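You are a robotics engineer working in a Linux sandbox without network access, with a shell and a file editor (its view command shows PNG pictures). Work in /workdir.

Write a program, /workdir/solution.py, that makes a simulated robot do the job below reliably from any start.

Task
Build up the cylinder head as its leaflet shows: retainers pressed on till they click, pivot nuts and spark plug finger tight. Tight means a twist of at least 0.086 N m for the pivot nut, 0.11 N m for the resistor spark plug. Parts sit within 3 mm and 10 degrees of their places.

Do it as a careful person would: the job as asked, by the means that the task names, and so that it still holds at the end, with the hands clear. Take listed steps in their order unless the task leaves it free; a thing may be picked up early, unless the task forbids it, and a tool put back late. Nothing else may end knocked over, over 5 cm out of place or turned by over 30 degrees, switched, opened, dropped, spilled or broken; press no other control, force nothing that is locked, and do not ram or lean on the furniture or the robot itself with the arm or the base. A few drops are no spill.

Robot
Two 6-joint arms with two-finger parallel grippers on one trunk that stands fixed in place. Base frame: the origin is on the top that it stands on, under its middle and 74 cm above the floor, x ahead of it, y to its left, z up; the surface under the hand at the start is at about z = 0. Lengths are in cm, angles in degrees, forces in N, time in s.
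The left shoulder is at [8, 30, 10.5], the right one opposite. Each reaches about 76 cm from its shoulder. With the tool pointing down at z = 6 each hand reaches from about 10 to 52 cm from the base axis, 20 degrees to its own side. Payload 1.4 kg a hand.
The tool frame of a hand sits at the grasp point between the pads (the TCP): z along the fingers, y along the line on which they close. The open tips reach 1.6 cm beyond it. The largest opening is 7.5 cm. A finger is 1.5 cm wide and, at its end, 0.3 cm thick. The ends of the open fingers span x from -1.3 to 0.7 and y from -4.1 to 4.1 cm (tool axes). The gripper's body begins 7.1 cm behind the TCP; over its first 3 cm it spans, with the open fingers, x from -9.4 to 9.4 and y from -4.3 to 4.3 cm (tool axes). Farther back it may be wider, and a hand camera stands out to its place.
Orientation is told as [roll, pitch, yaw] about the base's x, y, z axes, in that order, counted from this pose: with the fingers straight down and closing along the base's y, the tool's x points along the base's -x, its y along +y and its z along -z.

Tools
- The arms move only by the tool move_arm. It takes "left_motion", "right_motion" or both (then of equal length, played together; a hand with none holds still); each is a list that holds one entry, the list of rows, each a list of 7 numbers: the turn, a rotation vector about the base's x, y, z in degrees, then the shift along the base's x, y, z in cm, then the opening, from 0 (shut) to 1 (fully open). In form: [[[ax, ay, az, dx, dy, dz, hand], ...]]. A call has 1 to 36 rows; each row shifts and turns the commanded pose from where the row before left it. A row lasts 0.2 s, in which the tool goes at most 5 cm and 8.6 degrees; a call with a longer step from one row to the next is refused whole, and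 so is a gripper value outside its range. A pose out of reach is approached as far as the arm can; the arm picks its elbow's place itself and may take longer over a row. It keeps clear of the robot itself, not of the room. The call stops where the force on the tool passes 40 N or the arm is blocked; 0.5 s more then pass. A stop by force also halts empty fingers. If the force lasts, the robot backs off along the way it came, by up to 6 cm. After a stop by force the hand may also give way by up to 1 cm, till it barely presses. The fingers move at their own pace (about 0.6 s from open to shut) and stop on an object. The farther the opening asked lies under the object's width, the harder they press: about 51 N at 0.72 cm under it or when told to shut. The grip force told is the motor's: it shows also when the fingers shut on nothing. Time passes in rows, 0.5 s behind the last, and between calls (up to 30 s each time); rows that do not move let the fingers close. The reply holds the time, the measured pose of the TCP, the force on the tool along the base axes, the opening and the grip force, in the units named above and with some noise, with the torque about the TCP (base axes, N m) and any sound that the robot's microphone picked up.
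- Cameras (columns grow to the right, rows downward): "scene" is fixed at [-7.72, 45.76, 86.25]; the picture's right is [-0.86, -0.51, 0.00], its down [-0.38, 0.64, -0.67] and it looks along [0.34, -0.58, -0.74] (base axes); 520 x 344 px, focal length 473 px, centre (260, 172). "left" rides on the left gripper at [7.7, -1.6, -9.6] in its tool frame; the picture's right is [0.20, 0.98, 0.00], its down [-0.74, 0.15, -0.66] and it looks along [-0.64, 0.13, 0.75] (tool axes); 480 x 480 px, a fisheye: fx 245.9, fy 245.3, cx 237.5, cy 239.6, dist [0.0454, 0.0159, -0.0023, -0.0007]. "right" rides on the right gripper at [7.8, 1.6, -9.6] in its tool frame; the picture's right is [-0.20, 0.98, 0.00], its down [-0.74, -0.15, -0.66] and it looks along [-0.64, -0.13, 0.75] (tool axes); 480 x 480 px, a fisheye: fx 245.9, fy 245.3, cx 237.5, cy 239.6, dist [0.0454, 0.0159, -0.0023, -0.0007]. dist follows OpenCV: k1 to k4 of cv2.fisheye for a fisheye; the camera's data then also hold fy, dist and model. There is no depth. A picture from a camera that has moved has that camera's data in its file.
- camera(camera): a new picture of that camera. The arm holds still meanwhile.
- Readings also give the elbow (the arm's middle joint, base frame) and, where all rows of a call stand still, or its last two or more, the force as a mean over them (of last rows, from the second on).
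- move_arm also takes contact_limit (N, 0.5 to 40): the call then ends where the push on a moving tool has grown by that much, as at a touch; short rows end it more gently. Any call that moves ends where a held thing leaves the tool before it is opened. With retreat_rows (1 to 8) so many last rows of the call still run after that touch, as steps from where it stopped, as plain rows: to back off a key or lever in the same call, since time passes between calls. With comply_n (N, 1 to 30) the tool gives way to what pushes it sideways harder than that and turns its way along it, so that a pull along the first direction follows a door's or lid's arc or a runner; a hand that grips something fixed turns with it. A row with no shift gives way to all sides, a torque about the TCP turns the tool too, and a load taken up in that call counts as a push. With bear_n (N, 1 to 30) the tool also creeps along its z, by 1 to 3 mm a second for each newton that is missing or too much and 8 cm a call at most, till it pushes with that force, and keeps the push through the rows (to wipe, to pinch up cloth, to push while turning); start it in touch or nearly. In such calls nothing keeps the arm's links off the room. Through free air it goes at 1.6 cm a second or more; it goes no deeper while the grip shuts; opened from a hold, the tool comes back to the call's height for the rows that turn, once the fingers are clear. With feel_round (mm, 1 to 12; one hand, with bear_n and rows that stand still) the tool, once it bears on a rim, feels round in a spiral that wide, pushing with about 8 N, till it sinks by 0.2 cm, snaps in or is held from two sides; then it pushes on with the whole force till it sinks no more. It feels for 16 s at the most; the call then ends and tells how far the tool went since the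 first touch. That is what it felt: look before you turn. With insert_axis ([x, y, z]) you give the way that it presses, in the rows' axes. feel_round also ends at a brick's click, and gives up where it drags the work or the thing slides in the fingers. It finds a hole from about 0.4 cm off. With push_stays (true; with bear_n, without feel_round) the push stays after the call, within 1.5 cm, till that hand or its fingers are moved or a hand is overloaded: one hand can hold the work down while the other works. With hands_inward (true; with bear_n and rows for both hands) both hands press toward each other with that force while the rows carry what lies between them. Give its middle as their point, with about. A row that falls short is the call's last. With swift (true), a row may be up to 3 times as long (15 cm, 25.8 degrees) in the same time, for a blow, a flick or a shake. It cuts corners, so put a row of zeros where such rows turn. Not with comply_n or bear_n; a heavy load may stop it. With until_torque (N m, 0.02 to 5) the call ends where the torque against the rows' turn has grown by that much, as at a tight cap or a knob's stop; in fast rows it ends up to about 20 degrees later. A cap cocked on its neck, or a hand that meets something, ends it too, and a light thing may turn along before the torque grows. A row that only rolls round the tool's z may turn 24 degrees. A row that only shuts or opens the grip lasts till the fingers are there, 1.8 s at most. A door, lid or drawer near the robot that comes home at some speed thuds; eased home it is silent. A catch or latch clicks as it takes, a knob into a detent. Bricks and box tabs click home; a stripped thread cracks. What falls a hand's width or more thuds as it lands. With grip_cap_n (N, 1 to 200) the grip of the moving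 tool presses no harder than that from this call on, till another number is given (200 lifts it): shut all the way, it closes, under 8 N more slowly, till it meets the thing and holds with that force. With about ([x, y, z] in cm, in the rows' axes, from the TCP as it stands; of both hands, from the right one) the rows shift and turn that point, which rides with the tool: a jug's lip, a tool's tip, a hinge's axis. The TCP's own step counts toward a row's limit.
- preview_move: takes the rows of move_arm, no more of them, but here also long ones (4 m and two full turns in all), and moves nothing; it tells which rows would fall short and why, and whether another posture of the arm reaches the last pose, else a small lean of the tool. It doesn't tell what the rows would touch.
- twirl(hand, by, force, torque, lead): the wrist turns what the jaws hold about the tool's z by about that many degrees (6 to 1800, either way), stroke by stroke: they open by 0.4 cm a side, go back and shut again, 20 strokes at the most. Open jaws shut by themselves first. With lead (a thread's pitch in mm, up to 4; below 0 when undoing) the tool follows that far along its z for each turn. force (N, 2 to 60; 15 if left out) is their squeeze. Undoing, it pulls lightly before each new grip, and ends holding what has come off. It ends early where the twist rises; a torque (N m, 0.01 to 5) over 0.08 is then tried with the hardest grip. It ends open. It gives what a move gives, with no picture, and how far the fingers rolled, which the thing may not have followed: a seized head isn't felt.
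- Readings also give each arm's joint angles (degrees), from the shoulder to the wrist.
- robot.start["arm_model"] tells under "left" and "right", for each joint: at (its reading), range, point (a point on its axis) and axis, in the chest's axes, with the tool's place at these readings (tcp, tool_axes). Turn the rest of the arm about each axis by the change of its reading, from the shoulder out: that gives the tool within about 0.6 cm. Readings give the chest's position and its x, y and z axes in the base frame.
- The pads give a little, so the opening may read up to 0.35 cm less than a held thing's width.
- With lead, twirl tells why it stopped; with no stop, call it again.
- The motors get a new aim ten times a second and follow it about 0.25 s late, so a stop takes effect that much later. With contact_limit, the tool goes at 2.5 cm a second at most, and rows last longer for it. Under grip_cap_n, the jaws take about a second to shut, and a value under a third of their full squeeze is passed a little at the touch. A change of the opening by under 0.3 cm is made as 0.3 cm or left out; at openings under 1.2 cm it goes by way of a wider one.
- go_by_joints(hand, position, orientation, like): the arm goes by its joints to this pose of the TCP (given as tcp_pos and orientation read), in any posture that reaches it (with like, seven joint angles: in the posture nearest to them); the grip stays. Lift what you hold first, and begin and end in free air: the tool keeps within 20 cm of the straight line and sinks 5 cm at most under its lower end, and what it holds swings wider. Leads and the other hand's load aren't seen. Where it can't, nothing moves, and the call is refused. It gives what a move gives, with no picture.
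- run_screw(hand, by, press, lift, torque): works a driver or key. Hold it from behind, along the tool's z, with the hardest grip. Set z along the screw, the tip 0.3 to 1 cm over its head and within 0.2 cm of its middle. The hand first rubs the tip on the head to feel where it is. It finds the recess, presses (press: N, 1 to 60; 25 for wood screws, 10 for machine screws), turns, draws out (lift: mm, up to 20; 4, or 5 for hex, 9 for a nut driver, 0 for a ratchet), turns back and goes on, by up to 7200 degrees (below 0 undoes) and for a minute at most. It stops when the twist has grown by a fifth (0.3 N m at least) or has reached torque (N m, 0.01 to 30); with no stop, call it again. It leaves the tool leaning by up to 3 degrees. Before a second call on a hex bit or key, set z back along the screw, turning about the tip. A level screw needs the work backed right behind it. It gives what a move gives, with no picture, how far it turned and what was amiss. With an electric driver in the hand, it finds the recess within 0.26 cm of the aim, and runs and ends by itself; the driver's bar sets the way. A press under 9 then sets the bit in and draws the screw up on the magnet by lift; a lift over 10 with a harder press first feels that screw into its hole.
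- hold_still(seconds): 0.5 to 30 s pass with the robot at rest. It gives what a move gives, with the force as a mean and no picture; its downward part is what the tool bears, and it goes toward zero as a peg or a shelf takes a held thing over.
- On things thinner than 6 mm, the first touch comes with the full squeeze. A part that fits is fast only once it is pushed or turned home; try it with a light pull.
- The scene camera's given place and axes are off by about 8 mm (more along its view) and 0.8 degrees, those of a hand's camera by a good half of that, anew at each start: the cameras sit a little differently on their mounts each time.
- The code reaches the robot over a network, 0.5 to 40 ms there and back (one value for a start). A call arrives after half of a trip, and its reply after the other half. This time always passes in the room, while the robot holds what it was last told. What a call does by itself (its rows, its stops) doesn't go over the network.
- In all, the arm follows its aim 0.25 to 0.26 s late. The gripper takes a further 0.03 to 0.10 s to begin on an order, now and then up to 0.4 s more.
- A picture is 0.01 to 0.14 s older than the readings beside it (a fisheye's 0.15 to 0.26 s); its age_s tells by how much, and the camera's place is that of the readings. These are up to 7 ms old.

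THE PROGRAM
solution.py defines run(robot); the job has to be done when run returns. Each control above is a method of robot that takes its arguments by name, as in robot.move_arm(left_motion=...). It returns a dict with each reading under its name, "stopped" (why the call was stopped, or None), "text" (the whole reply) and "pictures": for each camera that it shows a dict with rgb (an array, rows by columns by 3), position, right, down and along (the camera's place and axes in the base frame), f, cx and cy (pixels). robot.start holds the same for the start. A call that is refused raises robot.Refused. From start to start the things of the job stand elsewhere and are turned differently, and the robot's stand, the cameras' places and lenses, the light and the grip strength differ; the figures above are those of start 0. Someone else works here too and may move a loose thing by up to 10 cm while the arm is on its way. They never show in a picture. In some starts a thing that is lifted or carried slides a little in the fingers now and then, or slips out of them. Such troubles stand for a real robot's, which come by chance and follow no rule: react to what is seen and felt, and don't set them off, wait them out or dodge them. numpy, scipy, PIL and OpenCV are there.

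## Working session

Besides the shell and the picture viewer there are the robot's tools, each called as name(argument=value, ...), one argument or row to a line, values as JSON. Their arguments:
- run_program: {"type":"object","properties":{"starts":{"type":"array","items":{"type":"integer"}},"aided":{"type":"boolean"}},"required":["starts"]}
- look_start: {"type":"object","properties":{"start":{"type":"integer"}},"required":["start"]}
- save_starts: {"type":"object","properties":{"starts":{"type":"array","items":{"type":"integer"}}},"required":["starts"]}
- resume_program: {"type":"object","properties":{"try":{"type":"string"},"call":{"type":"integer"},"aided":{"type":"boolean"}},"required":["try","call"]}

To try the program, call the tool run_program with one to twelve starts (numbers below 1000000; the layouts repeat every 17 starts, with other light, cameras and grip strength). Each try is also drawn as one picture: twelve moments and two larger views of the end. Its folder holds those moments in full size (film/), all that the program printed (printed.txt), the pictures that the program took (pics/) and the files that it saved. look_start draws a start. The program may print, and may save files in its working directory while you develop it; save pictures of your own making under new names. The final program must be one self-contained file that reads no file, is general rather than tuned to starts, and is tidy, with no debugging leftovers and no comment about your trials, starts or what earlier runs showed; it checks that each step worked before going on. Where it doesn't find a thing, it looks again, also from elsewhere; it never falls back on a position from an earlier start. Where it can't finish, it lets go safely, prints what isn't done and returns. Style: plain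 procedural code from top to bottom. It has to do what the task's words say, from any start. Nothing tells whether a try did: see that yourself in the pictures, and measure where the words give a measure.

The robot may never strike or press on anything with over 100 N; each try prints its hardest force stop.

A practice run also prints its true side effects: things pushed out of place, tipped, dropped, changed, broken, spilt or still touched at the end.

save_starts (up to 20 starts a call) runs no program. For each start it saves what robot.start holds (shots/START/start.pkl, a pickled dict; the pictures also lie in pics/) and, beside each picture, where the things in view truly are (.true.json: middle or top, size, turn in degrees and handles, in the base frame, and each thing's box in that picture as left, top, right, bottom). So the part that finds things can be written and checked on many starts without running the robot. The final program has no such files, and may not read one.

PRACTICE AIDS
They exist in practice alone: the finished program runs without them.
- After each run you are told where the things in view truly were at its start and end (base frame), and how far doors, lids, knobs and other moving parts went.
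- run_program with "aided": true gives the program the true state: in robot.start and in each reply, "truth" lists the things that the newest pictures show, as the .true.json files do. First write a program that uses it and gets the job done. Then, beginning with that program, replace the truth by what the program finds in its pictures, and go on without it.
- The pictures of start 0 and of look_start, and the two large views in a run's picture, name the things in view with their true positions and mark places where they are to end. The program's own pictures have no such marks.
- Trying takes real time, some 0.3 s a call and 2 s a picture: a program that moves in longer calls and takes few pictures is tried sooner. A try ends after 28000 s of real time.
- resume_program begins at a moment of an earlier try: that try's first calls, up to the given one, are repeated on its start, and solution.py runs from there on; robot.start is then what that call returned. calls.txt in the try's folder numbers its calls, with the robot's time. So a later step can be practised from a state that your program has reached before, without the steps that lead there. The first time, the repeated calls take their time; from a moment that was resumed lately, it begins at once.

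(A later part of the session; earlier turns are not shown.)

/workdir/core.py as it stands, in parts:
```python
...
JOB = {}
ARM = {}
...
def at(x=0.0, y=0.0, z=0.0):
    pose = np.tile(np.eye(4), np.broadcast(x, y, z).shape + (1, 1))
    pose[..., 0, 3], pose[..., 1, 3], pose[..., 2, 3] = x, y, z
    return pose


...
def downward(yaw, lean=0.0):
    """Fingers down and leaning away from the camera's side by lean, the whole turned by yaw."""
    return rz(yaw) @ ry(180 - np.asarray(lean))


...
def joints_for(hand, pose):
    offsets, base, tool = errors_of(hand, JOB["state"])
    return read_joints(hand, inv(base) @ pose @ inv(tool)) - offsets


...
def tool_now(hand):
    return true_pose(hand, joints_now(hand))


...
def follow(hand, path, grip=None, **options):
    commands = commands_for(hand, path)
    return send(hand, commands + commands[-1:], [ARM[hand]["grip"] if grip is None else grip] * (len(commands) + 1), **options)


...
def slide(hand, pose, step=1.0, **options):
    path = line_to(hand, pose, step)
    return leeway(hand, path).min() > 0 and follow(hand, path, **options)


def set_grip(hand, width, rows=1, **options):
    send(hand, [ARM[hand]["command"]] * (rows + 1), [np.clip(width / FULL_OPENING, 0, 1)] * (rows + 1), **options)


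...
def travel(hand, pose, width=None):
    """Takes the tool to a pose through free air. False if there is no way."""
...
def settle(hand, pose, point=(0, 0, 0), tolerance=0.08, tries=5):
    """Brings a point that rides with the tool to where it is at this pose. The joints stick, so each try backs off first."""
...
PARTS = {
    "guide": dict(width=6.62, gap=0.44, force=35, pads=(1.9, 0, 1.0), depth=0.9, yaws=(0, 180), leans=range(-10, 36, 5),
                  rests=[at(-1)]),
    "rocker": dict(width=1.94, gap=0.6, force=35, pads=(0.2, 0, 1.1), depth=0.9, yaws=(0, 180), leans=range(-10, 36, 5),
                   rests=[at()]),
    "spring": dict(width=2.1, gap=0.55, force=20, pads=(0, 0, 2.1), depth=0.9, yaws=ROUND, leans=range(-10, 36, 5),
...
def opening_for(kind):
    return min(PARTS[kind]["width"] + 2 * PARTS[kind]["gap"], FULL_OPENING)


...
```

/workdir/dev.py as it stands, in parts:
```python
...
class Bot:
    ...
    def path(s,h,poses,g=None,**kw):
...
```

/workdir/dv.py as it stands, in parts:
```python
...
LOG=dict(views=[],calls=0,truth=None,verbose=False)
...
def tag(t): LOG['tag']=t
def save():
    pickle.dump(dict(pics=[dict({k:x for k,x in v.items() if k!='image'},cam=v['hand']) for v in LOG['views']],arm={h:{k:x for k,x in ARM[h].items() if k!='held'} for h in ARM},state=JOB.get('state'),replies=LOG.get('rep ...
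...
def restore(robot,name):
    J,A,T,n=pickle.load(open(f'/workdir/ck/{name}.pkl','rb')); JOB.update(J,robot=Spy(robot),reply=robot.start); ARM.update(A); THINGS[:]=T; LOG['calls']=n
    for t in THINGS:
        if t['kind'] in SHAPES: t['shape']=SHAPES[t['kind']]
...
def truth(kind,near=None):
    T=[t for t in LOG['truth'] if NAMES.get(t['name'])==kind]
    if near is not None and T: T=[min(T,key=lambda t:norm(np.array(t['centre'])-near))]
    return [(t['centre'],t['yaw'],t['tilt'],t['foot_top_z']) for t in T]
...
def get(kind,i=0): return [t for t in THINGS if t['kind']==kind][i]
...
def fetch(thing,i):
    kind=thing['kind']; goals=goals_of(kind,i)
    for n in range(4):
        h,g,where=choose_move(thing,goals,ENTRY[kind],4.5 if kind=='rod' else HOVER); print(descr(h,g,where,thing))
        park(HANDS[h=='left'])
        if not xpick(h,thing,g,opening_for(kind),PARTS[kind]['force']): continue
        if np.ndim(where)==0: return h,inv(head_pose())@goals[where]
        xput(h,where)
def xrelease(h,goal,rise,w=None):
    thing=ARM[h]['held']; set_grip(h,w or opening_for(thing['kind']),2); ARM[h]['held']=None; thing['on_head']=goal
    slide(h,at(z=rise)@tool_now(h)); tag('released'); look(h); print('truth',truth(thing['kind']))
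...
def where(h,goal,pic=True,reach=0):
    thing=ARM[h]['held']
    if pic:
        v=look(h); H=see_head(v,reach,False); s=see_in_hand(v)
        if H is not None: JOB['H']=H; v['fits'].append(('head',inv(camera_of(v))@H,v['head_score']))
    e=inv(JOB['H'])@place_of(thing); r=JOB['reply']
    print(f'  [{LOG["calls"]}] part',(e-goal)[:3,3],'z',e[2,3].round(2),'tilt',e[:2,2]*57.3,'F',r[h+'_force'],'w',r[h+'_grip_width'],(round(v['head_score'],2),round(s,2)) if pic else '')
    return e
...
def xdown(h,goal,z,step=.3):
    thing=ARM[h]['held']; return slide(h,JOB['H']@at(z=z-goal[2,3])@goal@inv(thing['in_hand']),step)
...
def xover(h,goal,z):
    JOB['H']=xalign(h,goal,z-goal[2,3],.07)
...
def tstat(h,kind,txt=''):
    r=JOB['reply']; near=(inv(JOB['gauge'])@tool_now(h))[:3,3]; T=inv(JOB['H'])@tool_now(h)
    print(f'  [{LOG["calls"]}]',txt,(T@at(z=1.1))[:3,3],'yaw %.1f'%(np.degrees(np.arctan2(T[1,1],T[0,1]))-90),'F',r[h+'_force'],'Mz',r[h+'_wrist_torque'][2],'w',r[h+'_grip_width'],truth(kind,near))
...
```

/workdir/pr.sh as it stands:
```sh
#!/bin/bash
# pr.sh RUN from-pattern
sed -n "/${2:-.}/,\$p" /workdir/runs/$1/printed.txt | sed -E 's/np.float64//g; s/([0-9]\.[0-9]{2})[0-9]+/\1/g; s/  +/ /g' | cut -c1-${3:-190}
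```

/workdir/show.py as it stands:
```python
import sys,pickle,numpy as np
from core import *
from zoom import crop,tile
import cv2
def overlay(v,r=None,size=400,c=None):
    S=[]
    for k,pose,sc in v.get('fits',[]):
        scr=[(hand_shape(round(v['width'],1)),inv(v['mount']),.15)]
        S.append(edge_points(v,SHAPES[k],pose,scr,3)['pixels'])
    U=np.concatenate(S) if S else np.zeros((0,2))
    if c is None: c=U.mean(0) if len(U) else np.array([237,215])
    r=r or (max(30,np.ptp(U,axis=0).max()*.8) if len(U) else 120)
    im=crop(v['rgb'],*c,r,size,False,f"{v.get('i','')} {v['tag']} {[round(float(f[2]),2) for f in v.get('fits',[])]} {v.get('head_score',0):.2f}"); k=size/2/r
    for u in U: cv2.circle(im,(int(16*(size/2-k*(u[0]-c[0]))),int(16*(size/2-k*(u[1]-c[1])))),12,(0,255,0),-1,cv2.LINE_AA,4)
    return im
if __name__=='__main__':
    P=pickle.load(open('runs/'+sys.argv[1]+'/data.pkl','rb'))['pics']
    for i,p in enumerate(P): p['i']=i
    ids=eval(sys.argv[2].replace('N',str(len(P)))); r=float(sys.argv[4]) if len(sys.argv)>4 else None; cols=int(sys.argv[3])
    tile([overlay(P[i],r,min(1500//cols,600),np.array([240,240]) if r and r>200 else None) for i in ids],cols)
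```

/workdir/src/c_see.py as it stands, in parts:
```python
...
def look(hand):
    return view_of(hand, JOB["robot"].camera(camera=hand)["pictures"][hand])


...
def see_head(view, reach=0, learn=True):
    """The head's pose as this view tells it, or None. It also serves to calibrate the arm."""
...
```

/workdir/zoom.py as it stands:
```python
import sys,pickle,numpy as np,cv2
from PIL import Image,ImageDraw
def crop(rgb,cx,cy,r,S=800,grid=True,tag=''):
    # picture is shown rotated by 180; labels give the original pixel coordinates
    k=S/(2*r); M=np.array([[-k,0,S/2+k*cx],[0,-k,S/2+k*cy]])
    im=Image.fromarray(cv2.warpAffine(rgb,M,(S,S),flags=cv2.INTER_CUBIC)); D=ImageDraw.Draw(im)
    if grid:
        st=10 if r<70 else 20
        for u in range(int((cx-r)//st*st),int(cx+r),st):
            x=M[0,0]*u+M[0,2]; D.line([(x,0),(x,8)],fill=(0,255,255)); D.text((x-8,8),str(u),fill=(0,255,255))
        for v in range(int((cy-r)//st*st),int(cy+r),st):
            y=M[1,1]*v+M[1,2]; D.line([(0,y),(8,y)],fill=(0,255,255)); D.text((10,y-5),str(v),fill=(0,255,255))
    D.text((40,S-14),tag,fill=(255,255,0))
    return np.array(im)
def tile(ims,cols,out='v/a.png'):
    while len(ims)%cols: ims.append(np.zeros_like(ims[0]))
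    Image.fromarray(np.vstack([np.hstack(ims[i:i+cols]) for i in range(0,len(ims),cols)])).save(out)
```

```bash
cd /workdir && ./pr.sh 022_start2; rm -f v/a.png; python3 show.py 022_start2 "range(max(0,N-16),N)" 4 70
```

```text
right lean@pick 15 lean in part 105 -> [13. 7. 1.]
 seen 0.69
 seen 0.68 settle [ 0.05 0.02 -0.06]
 [357] touch 0.15 low 0.30 on head [ 12.82 -10.22 1.72] F [1.9, 1.6, 7.0] M [-0.14, 0.03, -0.05] w 2.83 0.1 
 seen 0.65 off [ 0.18 -0. 0.14 -0.17 0.02 -0.92]
 [361] closed on head [ 12.69 -10.09 1.81] F [-1.7, -1.6, 0.2] M [0.0, 0.0, 0.0] w 1.63 29.7 
 in hand 0.67 [ 0.03 0.04 -0.36] [-0.02 0.01 0.01]
 [365] down on head [-21.88 1.97 1.56] F [-0.1, 0.3, 4.5] M [-0.03, 0.01, 0.0] w 1.63 30.5 
 z -0.09
 seen 0.64
left lean@pick 35 lean in part 55 -> goal0
 seen 0.74
 seen 0.73 settle [ 0.02 -0.03 -0.09]
 [376] touch -0.02 low 0.17 on head [-21.12 3.41 1.52] F [0.2, 3.8, 7.3] M [0.07, -0.07, 0.07] w 2.83 0.1 
 seen 0.70 off [-0.01 -0.21 -0.25 -0.18 0.25 -0.23]
 [380] closed on head [-20.61 3.2 2.11] F [-0.6, 0.8, 0.0] M [-0.04, -0.03, -0.01] w 1.63 30.8 
 in hand 0.70 [-0.45 0.03 0.24] [0.09 0.06 0.06]
 head 0.70 hand 0.55 [-0.04 -0.01 -0.03] part on head [-0.02 0.39 2.66 -0.65 -0.61 -0.77]
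 settle [-0.02 -0.03 -0.01]
 head 0.64 hand 0.62 [ 0.12 -0.02 0.08] part on head [-0.32 -0.05 1.26 0.68 1.76 0.62]
 settle [ 0.04 -0.05 -0.18]
 head 0.68 hand 0.57 [0.01 0.01 0.01] part on head [ 0.28 0.24 1.88 -0.98 -1.53 -0.5 ]
[([36.6, -4.4, 0.8], 9.0, 90, [0.0, 1.5]), ([37.0, 8.2, 15.9], 91.0, 3, [14.7, 17.1])]
 [397] part [-0.04 -0.02 0.53] z 13.33 tilt [0.97 0.03] F [-1.2, 1.3, 2.5] w 1.63 ((0.62), (0.69))
 [397] [-0.48 2.06 15.46] yaw 0.8 F [-1.2, 1.3, 2.5] Mz 0.0 w 1.63 [([37.0, 8.1, 14.7], 90.0, 0, [13.5, 15.9])]
 [399] part [ 0.04 -0.04 0.53] z 13.33 tilt [ 0.64 -0.66] F [-0.3, -0.9, 2.5] w 1.63 ((0.62), (0.68))
 [399] [-0.41 2.02 15.43] yaw 1.0 F [-0.3, -0.9, 2.5] Mz 0.01 w 1.63 [([37.0, 8.1, 14.7], 91.0, 0, [13.5, 15.8])]
 [401] turn [-0.33 2.17 15.46] yaw -14.1 F [-0.9, -1.5, 3.3] Mz 0.05 w 1.63 [([37.0, 8.1, 14.7], 75.0, 0, [13.5, 15.8])]
 [403] turn [-0.27 2.26 15.45] yaw -29.4 F [-1.2, -0.6, 2.2] Mz 0.04 w 1.63 [([37.0, 8.1, 14.7], 60.0, 0, [13.5, 15.8])]
 [405] turn [-0.22 2.34 15.43] yaw -44.5 F [-2.9, -0.3, 0.0] Mz 0.03 w 1.63 [([37.0, 8.1, 14.7], 45.0, 0, [13.5, 15.8])]
 [407] open [-0.22 2.37 14.87] yaw -44.3 F [-1.7, -0.2, -1.4] Mz 0.0 w 2.64 [([37.0, 8.1, 14.7], 45.0, 0, [13.5, 15.8])]
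```

View /workdir/v/a.png

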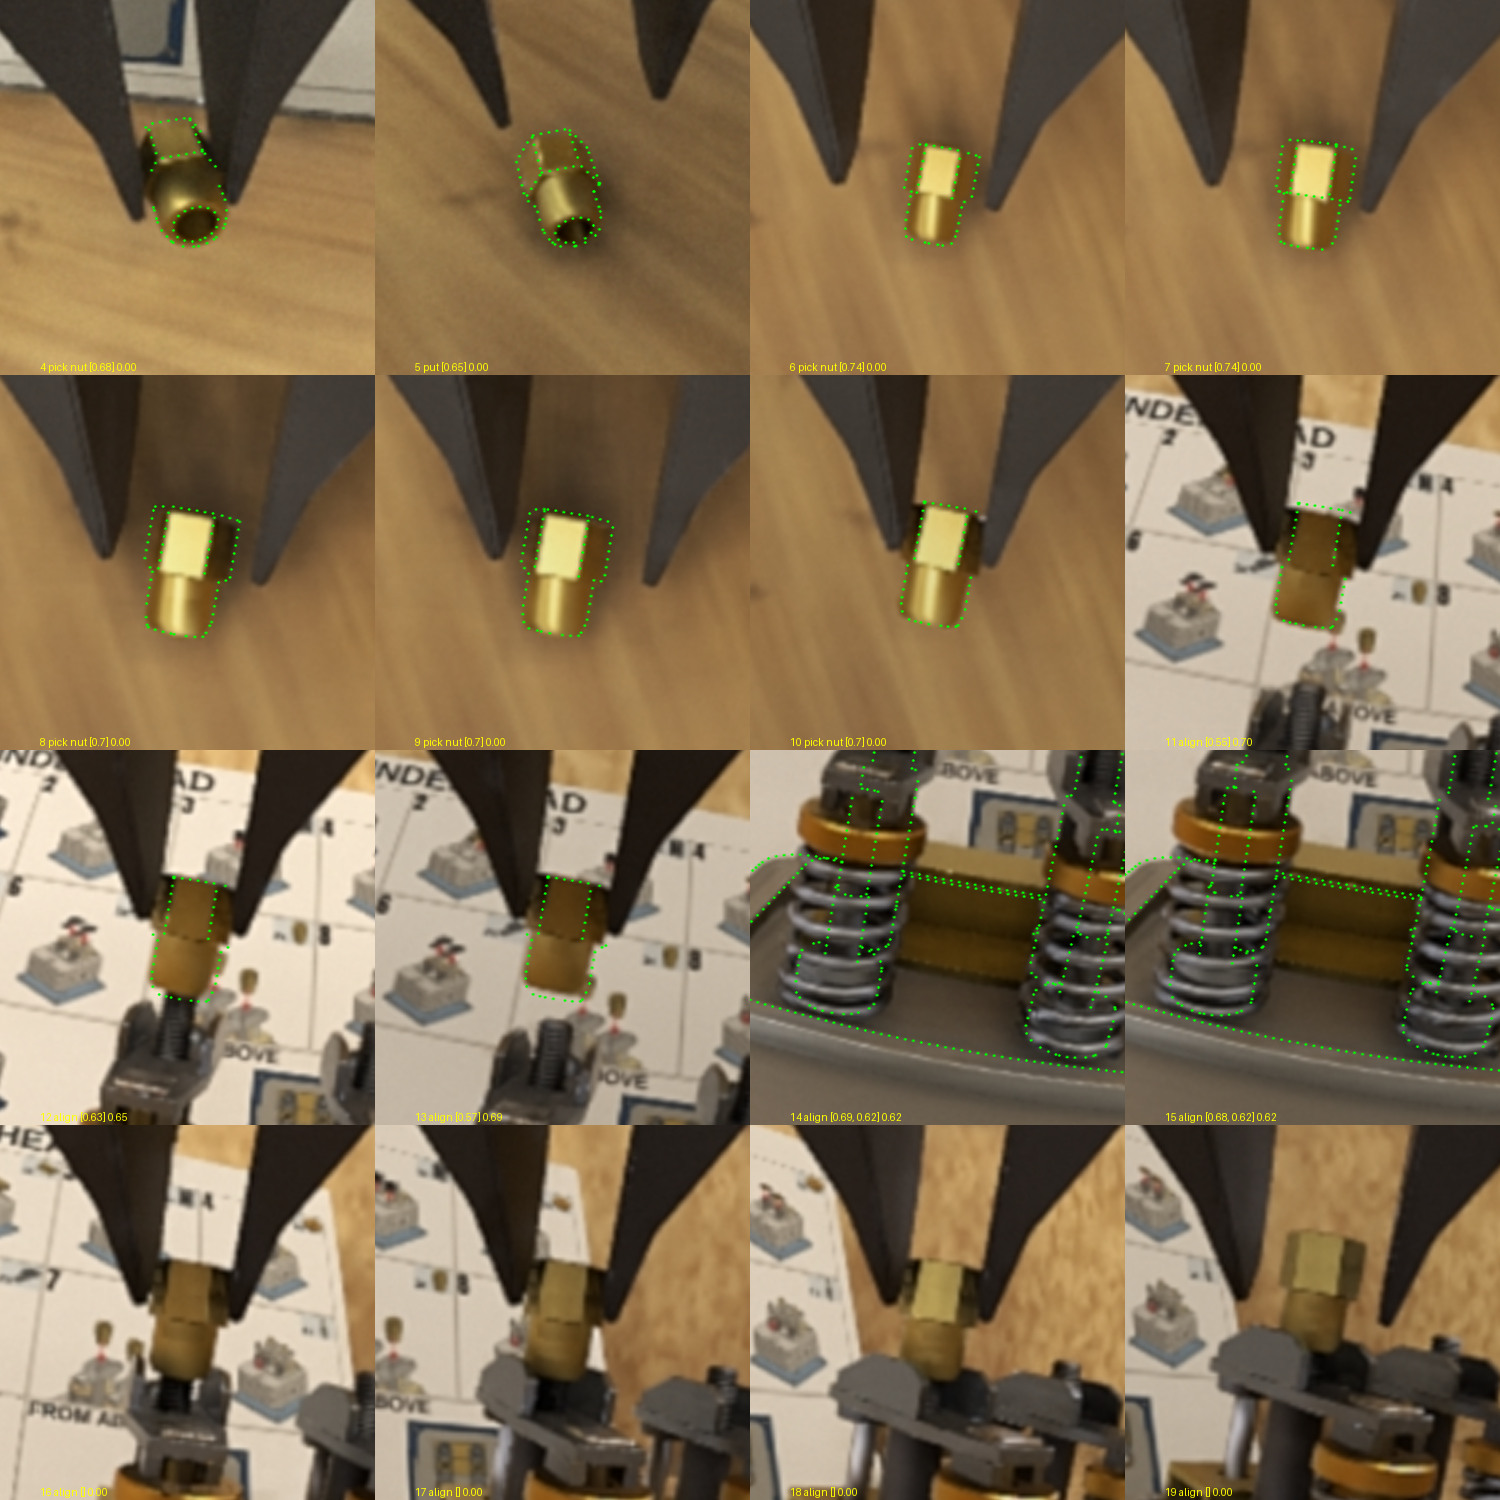

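```bash
cd /workdir && cat >> dv.py <<'E'
def yaw_of(T): return np.degrees(np.arctan2(-T[0,1],T[1,1]))
def xscrew(h,kind,goal,z,lean,y0,grips,span=120,pitch=.125):
    pz=PARTS[kind]['pads'][2]+.1; op=opening_for(kind)
    def P(y,z): return JOB['H']@at(*goal[:2,3],z+pz)@downward(y,lean)@at(z=-1.15)
    assert travel(h,at(z=2)@P(y0,z),op); JOB['H']=see_head(look(h),6); settle(h,at(z=1)@P(y0,z)); slide(h,P(y0,z),.5)
    for n,g in enumerate(grips):
        set_grip(h,0,3,grip_cap_n=g); out=[]
        for k in range(span//30):
            Y=y0-30*k-np.arange(1,6)*6; z-=pitch/12; follow(h,joints_for(h,P(Y,z-.3))); r=JOB['reply']
            out.append(f"lag {yaw_of(inv(JOB['H'])@tool_now(h))-Y[-1]:.1f} Mz {r[h+'_wrist_torque'][2]} w {r[h+'_grip_width']} Fz {r[h+'_force'][2]}")
        print(LOG['calls'],n,g,' | '.join(out)); set_grip(h,op,1); follow(h,joints_for(h,P(np.arange(y0-span+7.5,y0+1,7.5),z)))
        look(h); print('     ',truth(kind,(inv(JOB['gauge'])@tool_now(h))[:3,3]),round(z,2)); z=max(z,goal[2,3])
E
cat > solution.py <<'E'
import sys; sys.path.insert(0,'/workdir')
from dv import *
def run(robot):
    restore(robot,'2_rockers')
    try:
        for kind,zo,zc in (('nut',14.4,13.9),):
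            h,goal=fetch(get(kind,1),1); thing=ARM[h]['held']; xover(h,goal,zo); print(truth(kind)); xdown(h,goal,zc-1); where(h,goal); tstat(h,kind)
            xrelease(h,goal,2); tag('screw')
            xscrew(h,kind,goal,13.45,22,20,[12]*20+[20,20,35,35,60,60])
    finally: save()
E
```

```text
(no output)
```

resume_program(
  try="021_start2",
  call=351,
  aided=true,
)

```text
start 2: the program ran to its end; ended at 969 s after 263 calls; force stops 0; side effects: none; picture: runs/023_start2/film.png
truly, at the start (base frame, cm): push rod guide middle [19.4, 1.0, 0.8], turned -97.0 degrees; valve spring middle [41.3, 31.9, 1.5], turned -130.0 degrees; push rod middle [41.1, -9.7, 6.1], turned -90.0 degrees; rocker arm middle [54.4, -15.9, 0.9], turned -11.0 degrees; valve spring middle [47.4, 3.1, 1.5], turned -11.0 degrees; push rod middle [41.1, -14.1, 6.1], turned -90.0 degrees; rocker arm middle [22.3, 16.6, 0.9], turned -42.0 degrees; spring retainer middle [34.7, 20.8, 0.5], turned -170.0 degrees; pivot nut middle [36.6, -4.4, 0.8], turned 9.0 degrees; spring retainer middle [41.1, 18.3, 0.5], turned 123.0 degrees; pivot nut middle [49.6, -4.2, 0.8], turned 124.0 degrees; resistor spark plug middle [24.2, -3.5, 0.9], turned 33.0 degrees; cylinder head leaflet middle [65.4, 13.9, 13.3], turned -82.0 degrees
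truly, at the end (base frame, cm): push rod guide middle [38.0, 6.0, 9.3], turned -91.0 degrees; valve spring middle [34.5, 3.9, 10.0], turned -131.0 degrees; rocker arm middle [36.9, 3.8, 13.0], turned -90.0 degrees; valve spring middle [34.4, 8.1, 10.0], turned 65.0 degrees; push rod middle [39.0, 8.0, 6.7], turned -75.0 degrees; rocker arm middle [36.9, 8.1, 12.9], turned -92.0 degrees; spring retainer middle [34.5, 3.9, 11.6], turned -173.0 degrees; pivot nut middle [36.6, -4.4, 0.8], turned 9.0 degrees; spring retainer middle [34.5, 8.1, 11.6], turned 124.0 degrees; pivot nut middle [37.0, 8.1, 13.9], turned 59.0 degrees; resistor spark plug middle [24.2, -3.5, 0.9], turned 33.0 degrees; cylinder head leaflet middle [65.4, 13.9, 13.3], turned -82.0 degrees
6 Fz 1.9 | lag 0.3 Mz 0.05 w 1.46 Fz 1.9 | lag 0.2 Mz 0.02 w 1.46 Fz 0.3 | lag 0.4 Mz 0.08 w 1.46 Fz -0.5
      [([37.0, 8.1, 14.1], -160.0, 0, [13.0, 15.3])] 12.87
523 14 12 lag 0.2 Mz 0.05 w 1.46 Fz 3.6 | lag 0.4 Mz -0.01 w 1.46 Fz 3.1 | lag 0.2 Mz 0.08 w 1.46 Fz -0.4 | lag 0.2 Mz 0.05 w 1.46 Fz 0.0
      [([37.0, 8.1, 14.1], 80.0, 0, [12.9, 15.2])] 12.83
531 15 12 lag 0.3 Mz 0.04 w 1.46 Fz 2.7 | lag 0.4 Mz 0.01 w 1.46 Fz 1.7 | lag 0.2 Mz 0.02 w 1.46 Fz 0.4 | lag 0.3 Mz 0.04 w 1.46 Fz 0.5
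      [([37.0, 8.1, 14.0], -39.0, 0, [12.9, 15.2])] 12.78
539 16 12 lag 0.4 Mz 0.05 w 1.46 Fz 1.9 | lag 0.4 Mz 0.04 w 1.46 Fz 1.1 | lag 0.0 Mz 0.02 w 1.46 Fz 0.1 | lag 0.2 Mz 0.01 w 1.46 Fz -0.5
      [([37.0, 8.1, 14.0], -160.0, 0, [12.8, 15.1])] 12.76
547 17 12 lag 0.3 Mz 0.06 w 1.46 Fz 2.0 | lag 0.2 Mz 0.01 w 1.46 Fz 2.2 | lag 0.4 Mz 0.05 w 1.46 Fz -0.1 | lag 1.3 Mz 0.1 w 1.46 Fz 0.7
      [([37.0, 8.1, 13.9], 83.0, 0, [12.8, 15.1])] 12.76
555 18 12 lag 0.6 Mz 0.06 w 1.68 Fz 2.1 | lag 0.7 Mz 0.05 w 1.49 Fz 1.2 | lag 0.6 Mz 0.04 w 1.68 Fz 1.1 | lag 0.9 Mz 0.08 w 1.49 Fz 0.8
      [([37.0, 8.1, 13.9], 83.0, 0, [12.8, 15.1])] 12.76
563 19 12 lag 0.8 Mz 0.09 w 1.66 Fz 1.5 | lag 0.8 Mz 0.1 w 1.49 Fz 1.3 | lag 0.5 Mz 0.09 w 1.68 Fz 0.2 | lag 0.7 Mz 0.1 w 1.49 Fz -0.4
      [([37.0, 8.1, 13.9], 83.0, 0, [12.8, 15.1])] 12.76
571 20 20 lag 1.0 Mz 0.16 w 1.63 Fz -0.2 | lag 0.3 Mz 0.01 w 1.44 Fz 1.0 | lag 0.9 Mz 0.1 w 1.63 Fz -0.3 | lag 0.4 Mz 0.0 w 1.44 Fz 1.3
      [([37.0, 8.1, 13.9], 79.0, 0, [12.8, 15.1])] 12.76
579 21 20 lag 1.3 Mz 0.13 w 1.63 Fz 3.1 | lag 0.2 Mz 0.01 w 1.44 Fz 0.9 | lag 0.9 Mz 0.11 w 1.63 Fz -0.4 | lag 0.0 Mz 0.02 w 1.46 Fz -0.8
      [([37.0, 8.1, 13.9], 78.0, 0, [12.8, 15.1])] 12.76
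587 22 35 lag 1.8 Mz 0.21 w 1.61 Fz 1.9 | lag -0.1 Mz -0.04 w 1.49 Fz 2.9 | lag 2.0 Mz 0.24 w 1.61 Fz 0.6 | lag -0.0 Mz -0.04 w 1.49 Fz -0.7
      [([37.0, 8.1, 13.9], 74.0, 0, [12.8, 15.1])] 12.76
595 23 35 lag 1.9 Mz 0.25 w 1.61 Fz 2.6 | lag -0.1 Mz -0.06 w 1.49 Fz 0.1 | lag 2.0 Mz 0.23 w 1.61 Fz -0.4 | lag 0.3 Mz -0.03 w 1.51 Fz -0.3
      [([37.0, 8.1, 13.9], 72.0, 0, [12.8, 15.1])] 12.76
603 24 60 lag 3.6 Mz 0.46 w 1.46 Fz 3.6 | lag 1.0 Mz 0.11 w 1.58 Fz 1.0 | lag 3.4 Mz 0.48 w 1.46 Fz -0.1 | lag 1.2 Mz 0.11 w 1.61 Fz -0.2
      [([37.0, 8.1, 13.9], 60.0, 0, [12.8, 15.1])] 12.76
611 25 60 lag 3.4 Mz 0.46 w 1.46 Fz 3.4 | lag 1.4 Mz 0.12 w 1.58 Fz 2.4 | lag 3.6 Mz 0.49 w 1.44 Fz 0.0 | lag 1.1 Mz 0.0 w 1.61 Fz -0.1
      [([37.0, 8.1, 13.9], 59.0, 0, [12.8, 15.1])] 12.76
```

```bash
cd /workdir && ./pr.sh 023_start2 "^truth" | head -44
```

```text
truth [([36.6, -4.4, 0.8], 9.0, 90, [0.0, 1.5]), ([37.0, 8.1, 14.7], 91.0, 0, [13.5, 15.8])]
411 0 12 lag 0.3 Mz 0.06 w 1.46 Fz -0.1 | lag 0.0 Mz 0.03 w 1.49 Fz 1.6 | lag 0.0 Mz 0.03 w 1.49 Fz -0.3 | lag 0.0 Mz 0.01 w 1.49 Fz -0.3
 [([37.0, 8.1, 14.7], -40.0, 0, [13.5, 15.8])] 13.41
419 1 12 lag 0.2 Mz 0.02 w 1.46 Fz 2.8 | lag -0.1 Mz 0.08 w 1.46 Fz 0.5 | lag -0.2 Mz 0.05 w 1.46 Fz -0.6 | lag 0.1 Mz 0.05 w 1.46 Fz -0.4
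 [([37.0, 8.1, 14.6], -160.0, 0, [13.5, 15.8])] 13.37
427 2 12 lag 0.4 Mz 0.04 w 1.46 Fz 2.6 | lag -0.1 Mz 0.05 w 1.46 Fz 2.0 | lag -0.2 Mz 0.03 w 1.46 Fz 0.9 | lag 0.1 Mz 0.01 w 1.46 Fz -0.9
 [([37.0, 8.1, 14.6], 80.0, 0, [13.4, 15.7])] 13.33
435 3 12 lag 0.1 Mz 0.04 w 1.44 Fz 3.2 | lag 0.2 Mz 0.05 w 1.44 Fz 2.3 | lag 0.0 Mz 0.02 w 1.44 Fz -0.7 | lag 0.1 Mz 0.02 w 1.44 Fz -0.5
 [([37.0, 8.1, 14.5], -40.0, 0, [13.4, 15.7])] 13.28
443 4 12 lag 0.2 Mz 0.05 w 1.46 Fz 2.5 | lag 0.0 Mz 0.02 w 1.46 Fz 2.7 | lag -0.0 Mz 0.05 w 1.46 Fz -0.4 | lag 0.1 Mz 0.02 w 1.46 Fz 0.9
 [([37.0, 8.1, 14.5], -160.0, 0, [13.3, 15.6])] 13.24
451 5 12 lag 0.3 Mz 0.04 w 1.46 Fz 3.1 | lag 0.1 Mz 0.03 w 1.46 Fz 1.3 | lag -0.1 Mz 0.05 w 1.46 Fz -0.1 | lag -0.0 Mz 0.04 w 1.46 Fz -0.5
 [([37.0, 8.1, 14.4], 80.0, 0, [13.3, 15.6])] 13.2
459 6 12 lag 0.2 Mz 0.07 w 1.46 Fz 1.0 | lag -0.1 Mz 0.06 w 1.46 Fz 1.2 | lag -0.1 Mz 0.02 w 1.46 Fz -0.2 | lag 0.1 Mz 0.02 w 1.46 Fz -0.6
 [([37.0, 8.1, 14.4], -40.0, 0, [13.3, 15.6])] 13.16
467 7 12 lag 0.2 Mz 0.03 w 1.46 Fz 2.2 | lag 0.0 Mz 0.07 w 1.46 Fz 2.3 | lag 0.1 Mz 0.05 w 1.46 Fz -0.1 | lag 0.3 Mz 0.04 w 1.44 Fz 0.0
 [([37.0, 8.1, 14.4], -160.0, 0, [13.2, 15.5])] 13.12
475 8 12 lag 0.2 Mz 0.04 w 1.46 Fz 2.7 | lag 0.3 Mz 0.05 w 1.46 Fz 2.2 | lag -0.1 Mz 0.05 w 1.46 Fz -0.3 | lag 0.1 Mz 0.05 w 1.46 Fz 0.1
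 [([37.0, 8.1, 14.3], 80.0, 0, [13.2, 15.5])] 13.08
483 9 12 lag 0.0 Mz 0.03 w 1.46 Fz 0.7 | lag 0.2 Mz 0.05 w 1.46 Fz 2.1 | lag 0.2 Mz 0.01 w 1.46 Fz -0.4 | lag 0.0 Mz 0.01 w 1.44 Fz 0.6
 [([37.0, 8.1, 14.3], -40.0, 0, [13.1, 15.4])] 13.03
491 10 12 lag 0.4 Mz 0.06 w 1.46 Fz 0.4 | lag 0.1 Mz 0.05 w 1.46 Fz 1.2 | lag 0.1 Mz 0.08 w 1.46 Fz -0.6 | lag -0.1 Mz 0.06 w 1.46 Fz 0.0
 [([37.0, 8.1, 14.2], -160.0, 0, [13.1, 15.4])] 12.99
499 11 12 lag 0.1 Mz 0.01 w 1.46 Fz 2.8 | lag 0.2 Mz 0.02 w 1.46 Fz 2.8 | lag 0.0 Mz 0.01 w 1.46 Fz -0.1 | lag 0.2 Mz 0.03 w 1.46 Fz -0.1
 [([37.0, 8.1, 14.2], 80.0, 0, [13.0, 15.3])] 12.95
507 12 12 lag 0.0 Mz 0.05 w 1.46 Fz 2.7 | lag 0.5 Mz 0.04 w 1.46 Fz 1.5 | lag 0.1 Mz 0.09 w 1.46 Fz 0.7 | lag 0.2 Mz 0.05 w 1.46 Fz 0.2
 [([37.0, 8.1, 14.2], -39.0, 0, [13.0, 15.3])] 12.91
515 13 12 lag 0.3 Mz 0.04 w 1.46 Fz 1.9 | lag 0.3 Mz 0.05 w 1.46 Fz 1.9 | lag 0.2 Mz 0.02 w 1.46 Fz 0.3 | lag 0.4 Mz 0.08 w 1.46 Fz -0.5
 [([37.0, 8.1, 14.1], -160.0, 0, [13.0, 15.3])] 12.87
523 14 12 lag 0.2 Mz 0.05 w 1.46 Fz 3.6 | lag 0.4 Mz -0.01 w 1.46 Fz 3.1 | lag 0.2 Mz 0.08 w 1.46 Fz -0.4 | lag 0.2 Mz 0.05 w 1.46 Fz 0.0
 [([37.0, 8.1, 14.1], 80.0, 0, [12.9, 15.2])] 12.83
531 15 12 lag 0.3 Mz 0.04 w 1.46 Fz 2.7 | lag 0.4 Mz 0.01 w 1.46 Fz 1.7 | lag 0.2 Mz 0.02 w 1.46 Fz 0.4 | lag 0.3 Mz 0.04 w 1.46 Fz 0.5
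 [([37.0, 8.1, 14.0], -39.0, 0, [12.9, 15.2])] 12.78
539 16 12 lag 0.4 Mz 0.05 w 1.46 Fz 1.9 | lag 0.4 Mz 0.04 w 1.46 Fz 1.1 | lag 0.0 Mz 0.02 w 1.46 Fz 0.1 | lag 0.2 Mz 0.01 w 1.46 Fz -0.5
 [([37.0, 8.1, 14.0], -160.0, 0, [12.8, 15.1])] 12.76
547 17 12 lag 0.3 Mz 0.06 w 1.46 Fz 2.0 | lag 0.2 Mz 0.01 w 1.46 Fz 2.2 | lag 0.4 Mz 0.05 w 1.46 Fz -0.1 | lag 1.3 Mz 0.1 w 1.46 Fz 0.7
 [([37.0, 8.1, 13.9], 83.0, 0, [12.8, 15.1])] 12.76
555 18 12 lag 0.6 Mz 0.06 w 1.68 Fz 2.1 | lag 0.7 Mz 0.05 w 1.49 Fz 1.2 | lag 0.6 Mz 0.04 w 1.68 Fz 1.1 | lag 0.9 Mz 0.08 w 1.49 Fz 0.8
 [([37.0, 8.1, 13.9], 83.0, 0, [12.8, 15.1])] 12.76
563 19 12 lag 0.8 Mz 0.09 w 1.66 Fz 1.5 | lag 0.8 Mz 0.1 w 1.49 Fz 1.3 | lag 0.5 Mz 0.09 w 1.68 Fz 0.2 | lag 0.7 Mz 0.1 w 1.49 Fz -0.4
 [([37.0, 8.1, 13.9], 83.0, 0, [12.8, 15.1])] 12.76
571 20 20 lag 1.0 Mz 0.16 w 1.63 Fz -0.2 | lag 0.3 Mz 0.01 w 1.44 Fz 1.0 | lag 0.9 Mz 0.1 w 1.63 Fz -0.3 | lag 0.4 Mz 0.0 w 1.44 Fz 1.3
 [([37.0, 8.1, 13.9], 79.0, 0, [12.8, 15.1])] 12.76
579 21 20 lag 1.3 Mz 0.13 w 1.63 Fz 3.1 | lag 0.2 Mz 0.01 w 1.44 Fz 0.9 | lag 0.9 Mz 0.11 w 1.63 Fz -0.4 | lag 0.0 Mz 0.02 w 1.46 Fz -0.8
```

```bash
cd /workdir && ls && wc -l src/*.py dv.py && cat build.sh pr.sh
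```

```text
__pycache__
ba.py
ba_fing.pkl
ba_fing.py
ba_head.pkl
ba_head.py
ba_parts.py
bb.py
build.sh
cal1.pkl
cal1.py
cal2.py
ck
core.py
dev.py
dv.py
kin.py
models.py
mont.py
pics
pr.sh
pv.py
runs
sfm0.pkl
sfm0.py
shots
show.py
solution.py
src
start0
t1.py
t2.py
t3.py
t4.py
t5.py
t6.py
t_plan.py
v
vis.py
zoom.py
  178 src/a_base.py
  138 src/b_shapes.py
  204 src/c_see.py
  193 src/d_move.py
   55 src/e_survey.py
   51 src/f_handle.py
   99 src/g_plan.py
  238 dv.py
 1156 total
#!/bin/bash
cd /workdir && cat src/[a-z]_*.py > core.py
#!/bin/bash
# pr.sh RUN from-pattern
sed -n "/${2:-.}/,\$p" /workdir/runs/$1/printed.txt | sed -E 's/np.float64//g; s/([0-9]\.[0-9]{2})[0-9]+/\1/g; s/  +/ /g' | cut -c1-${3:-190}
```

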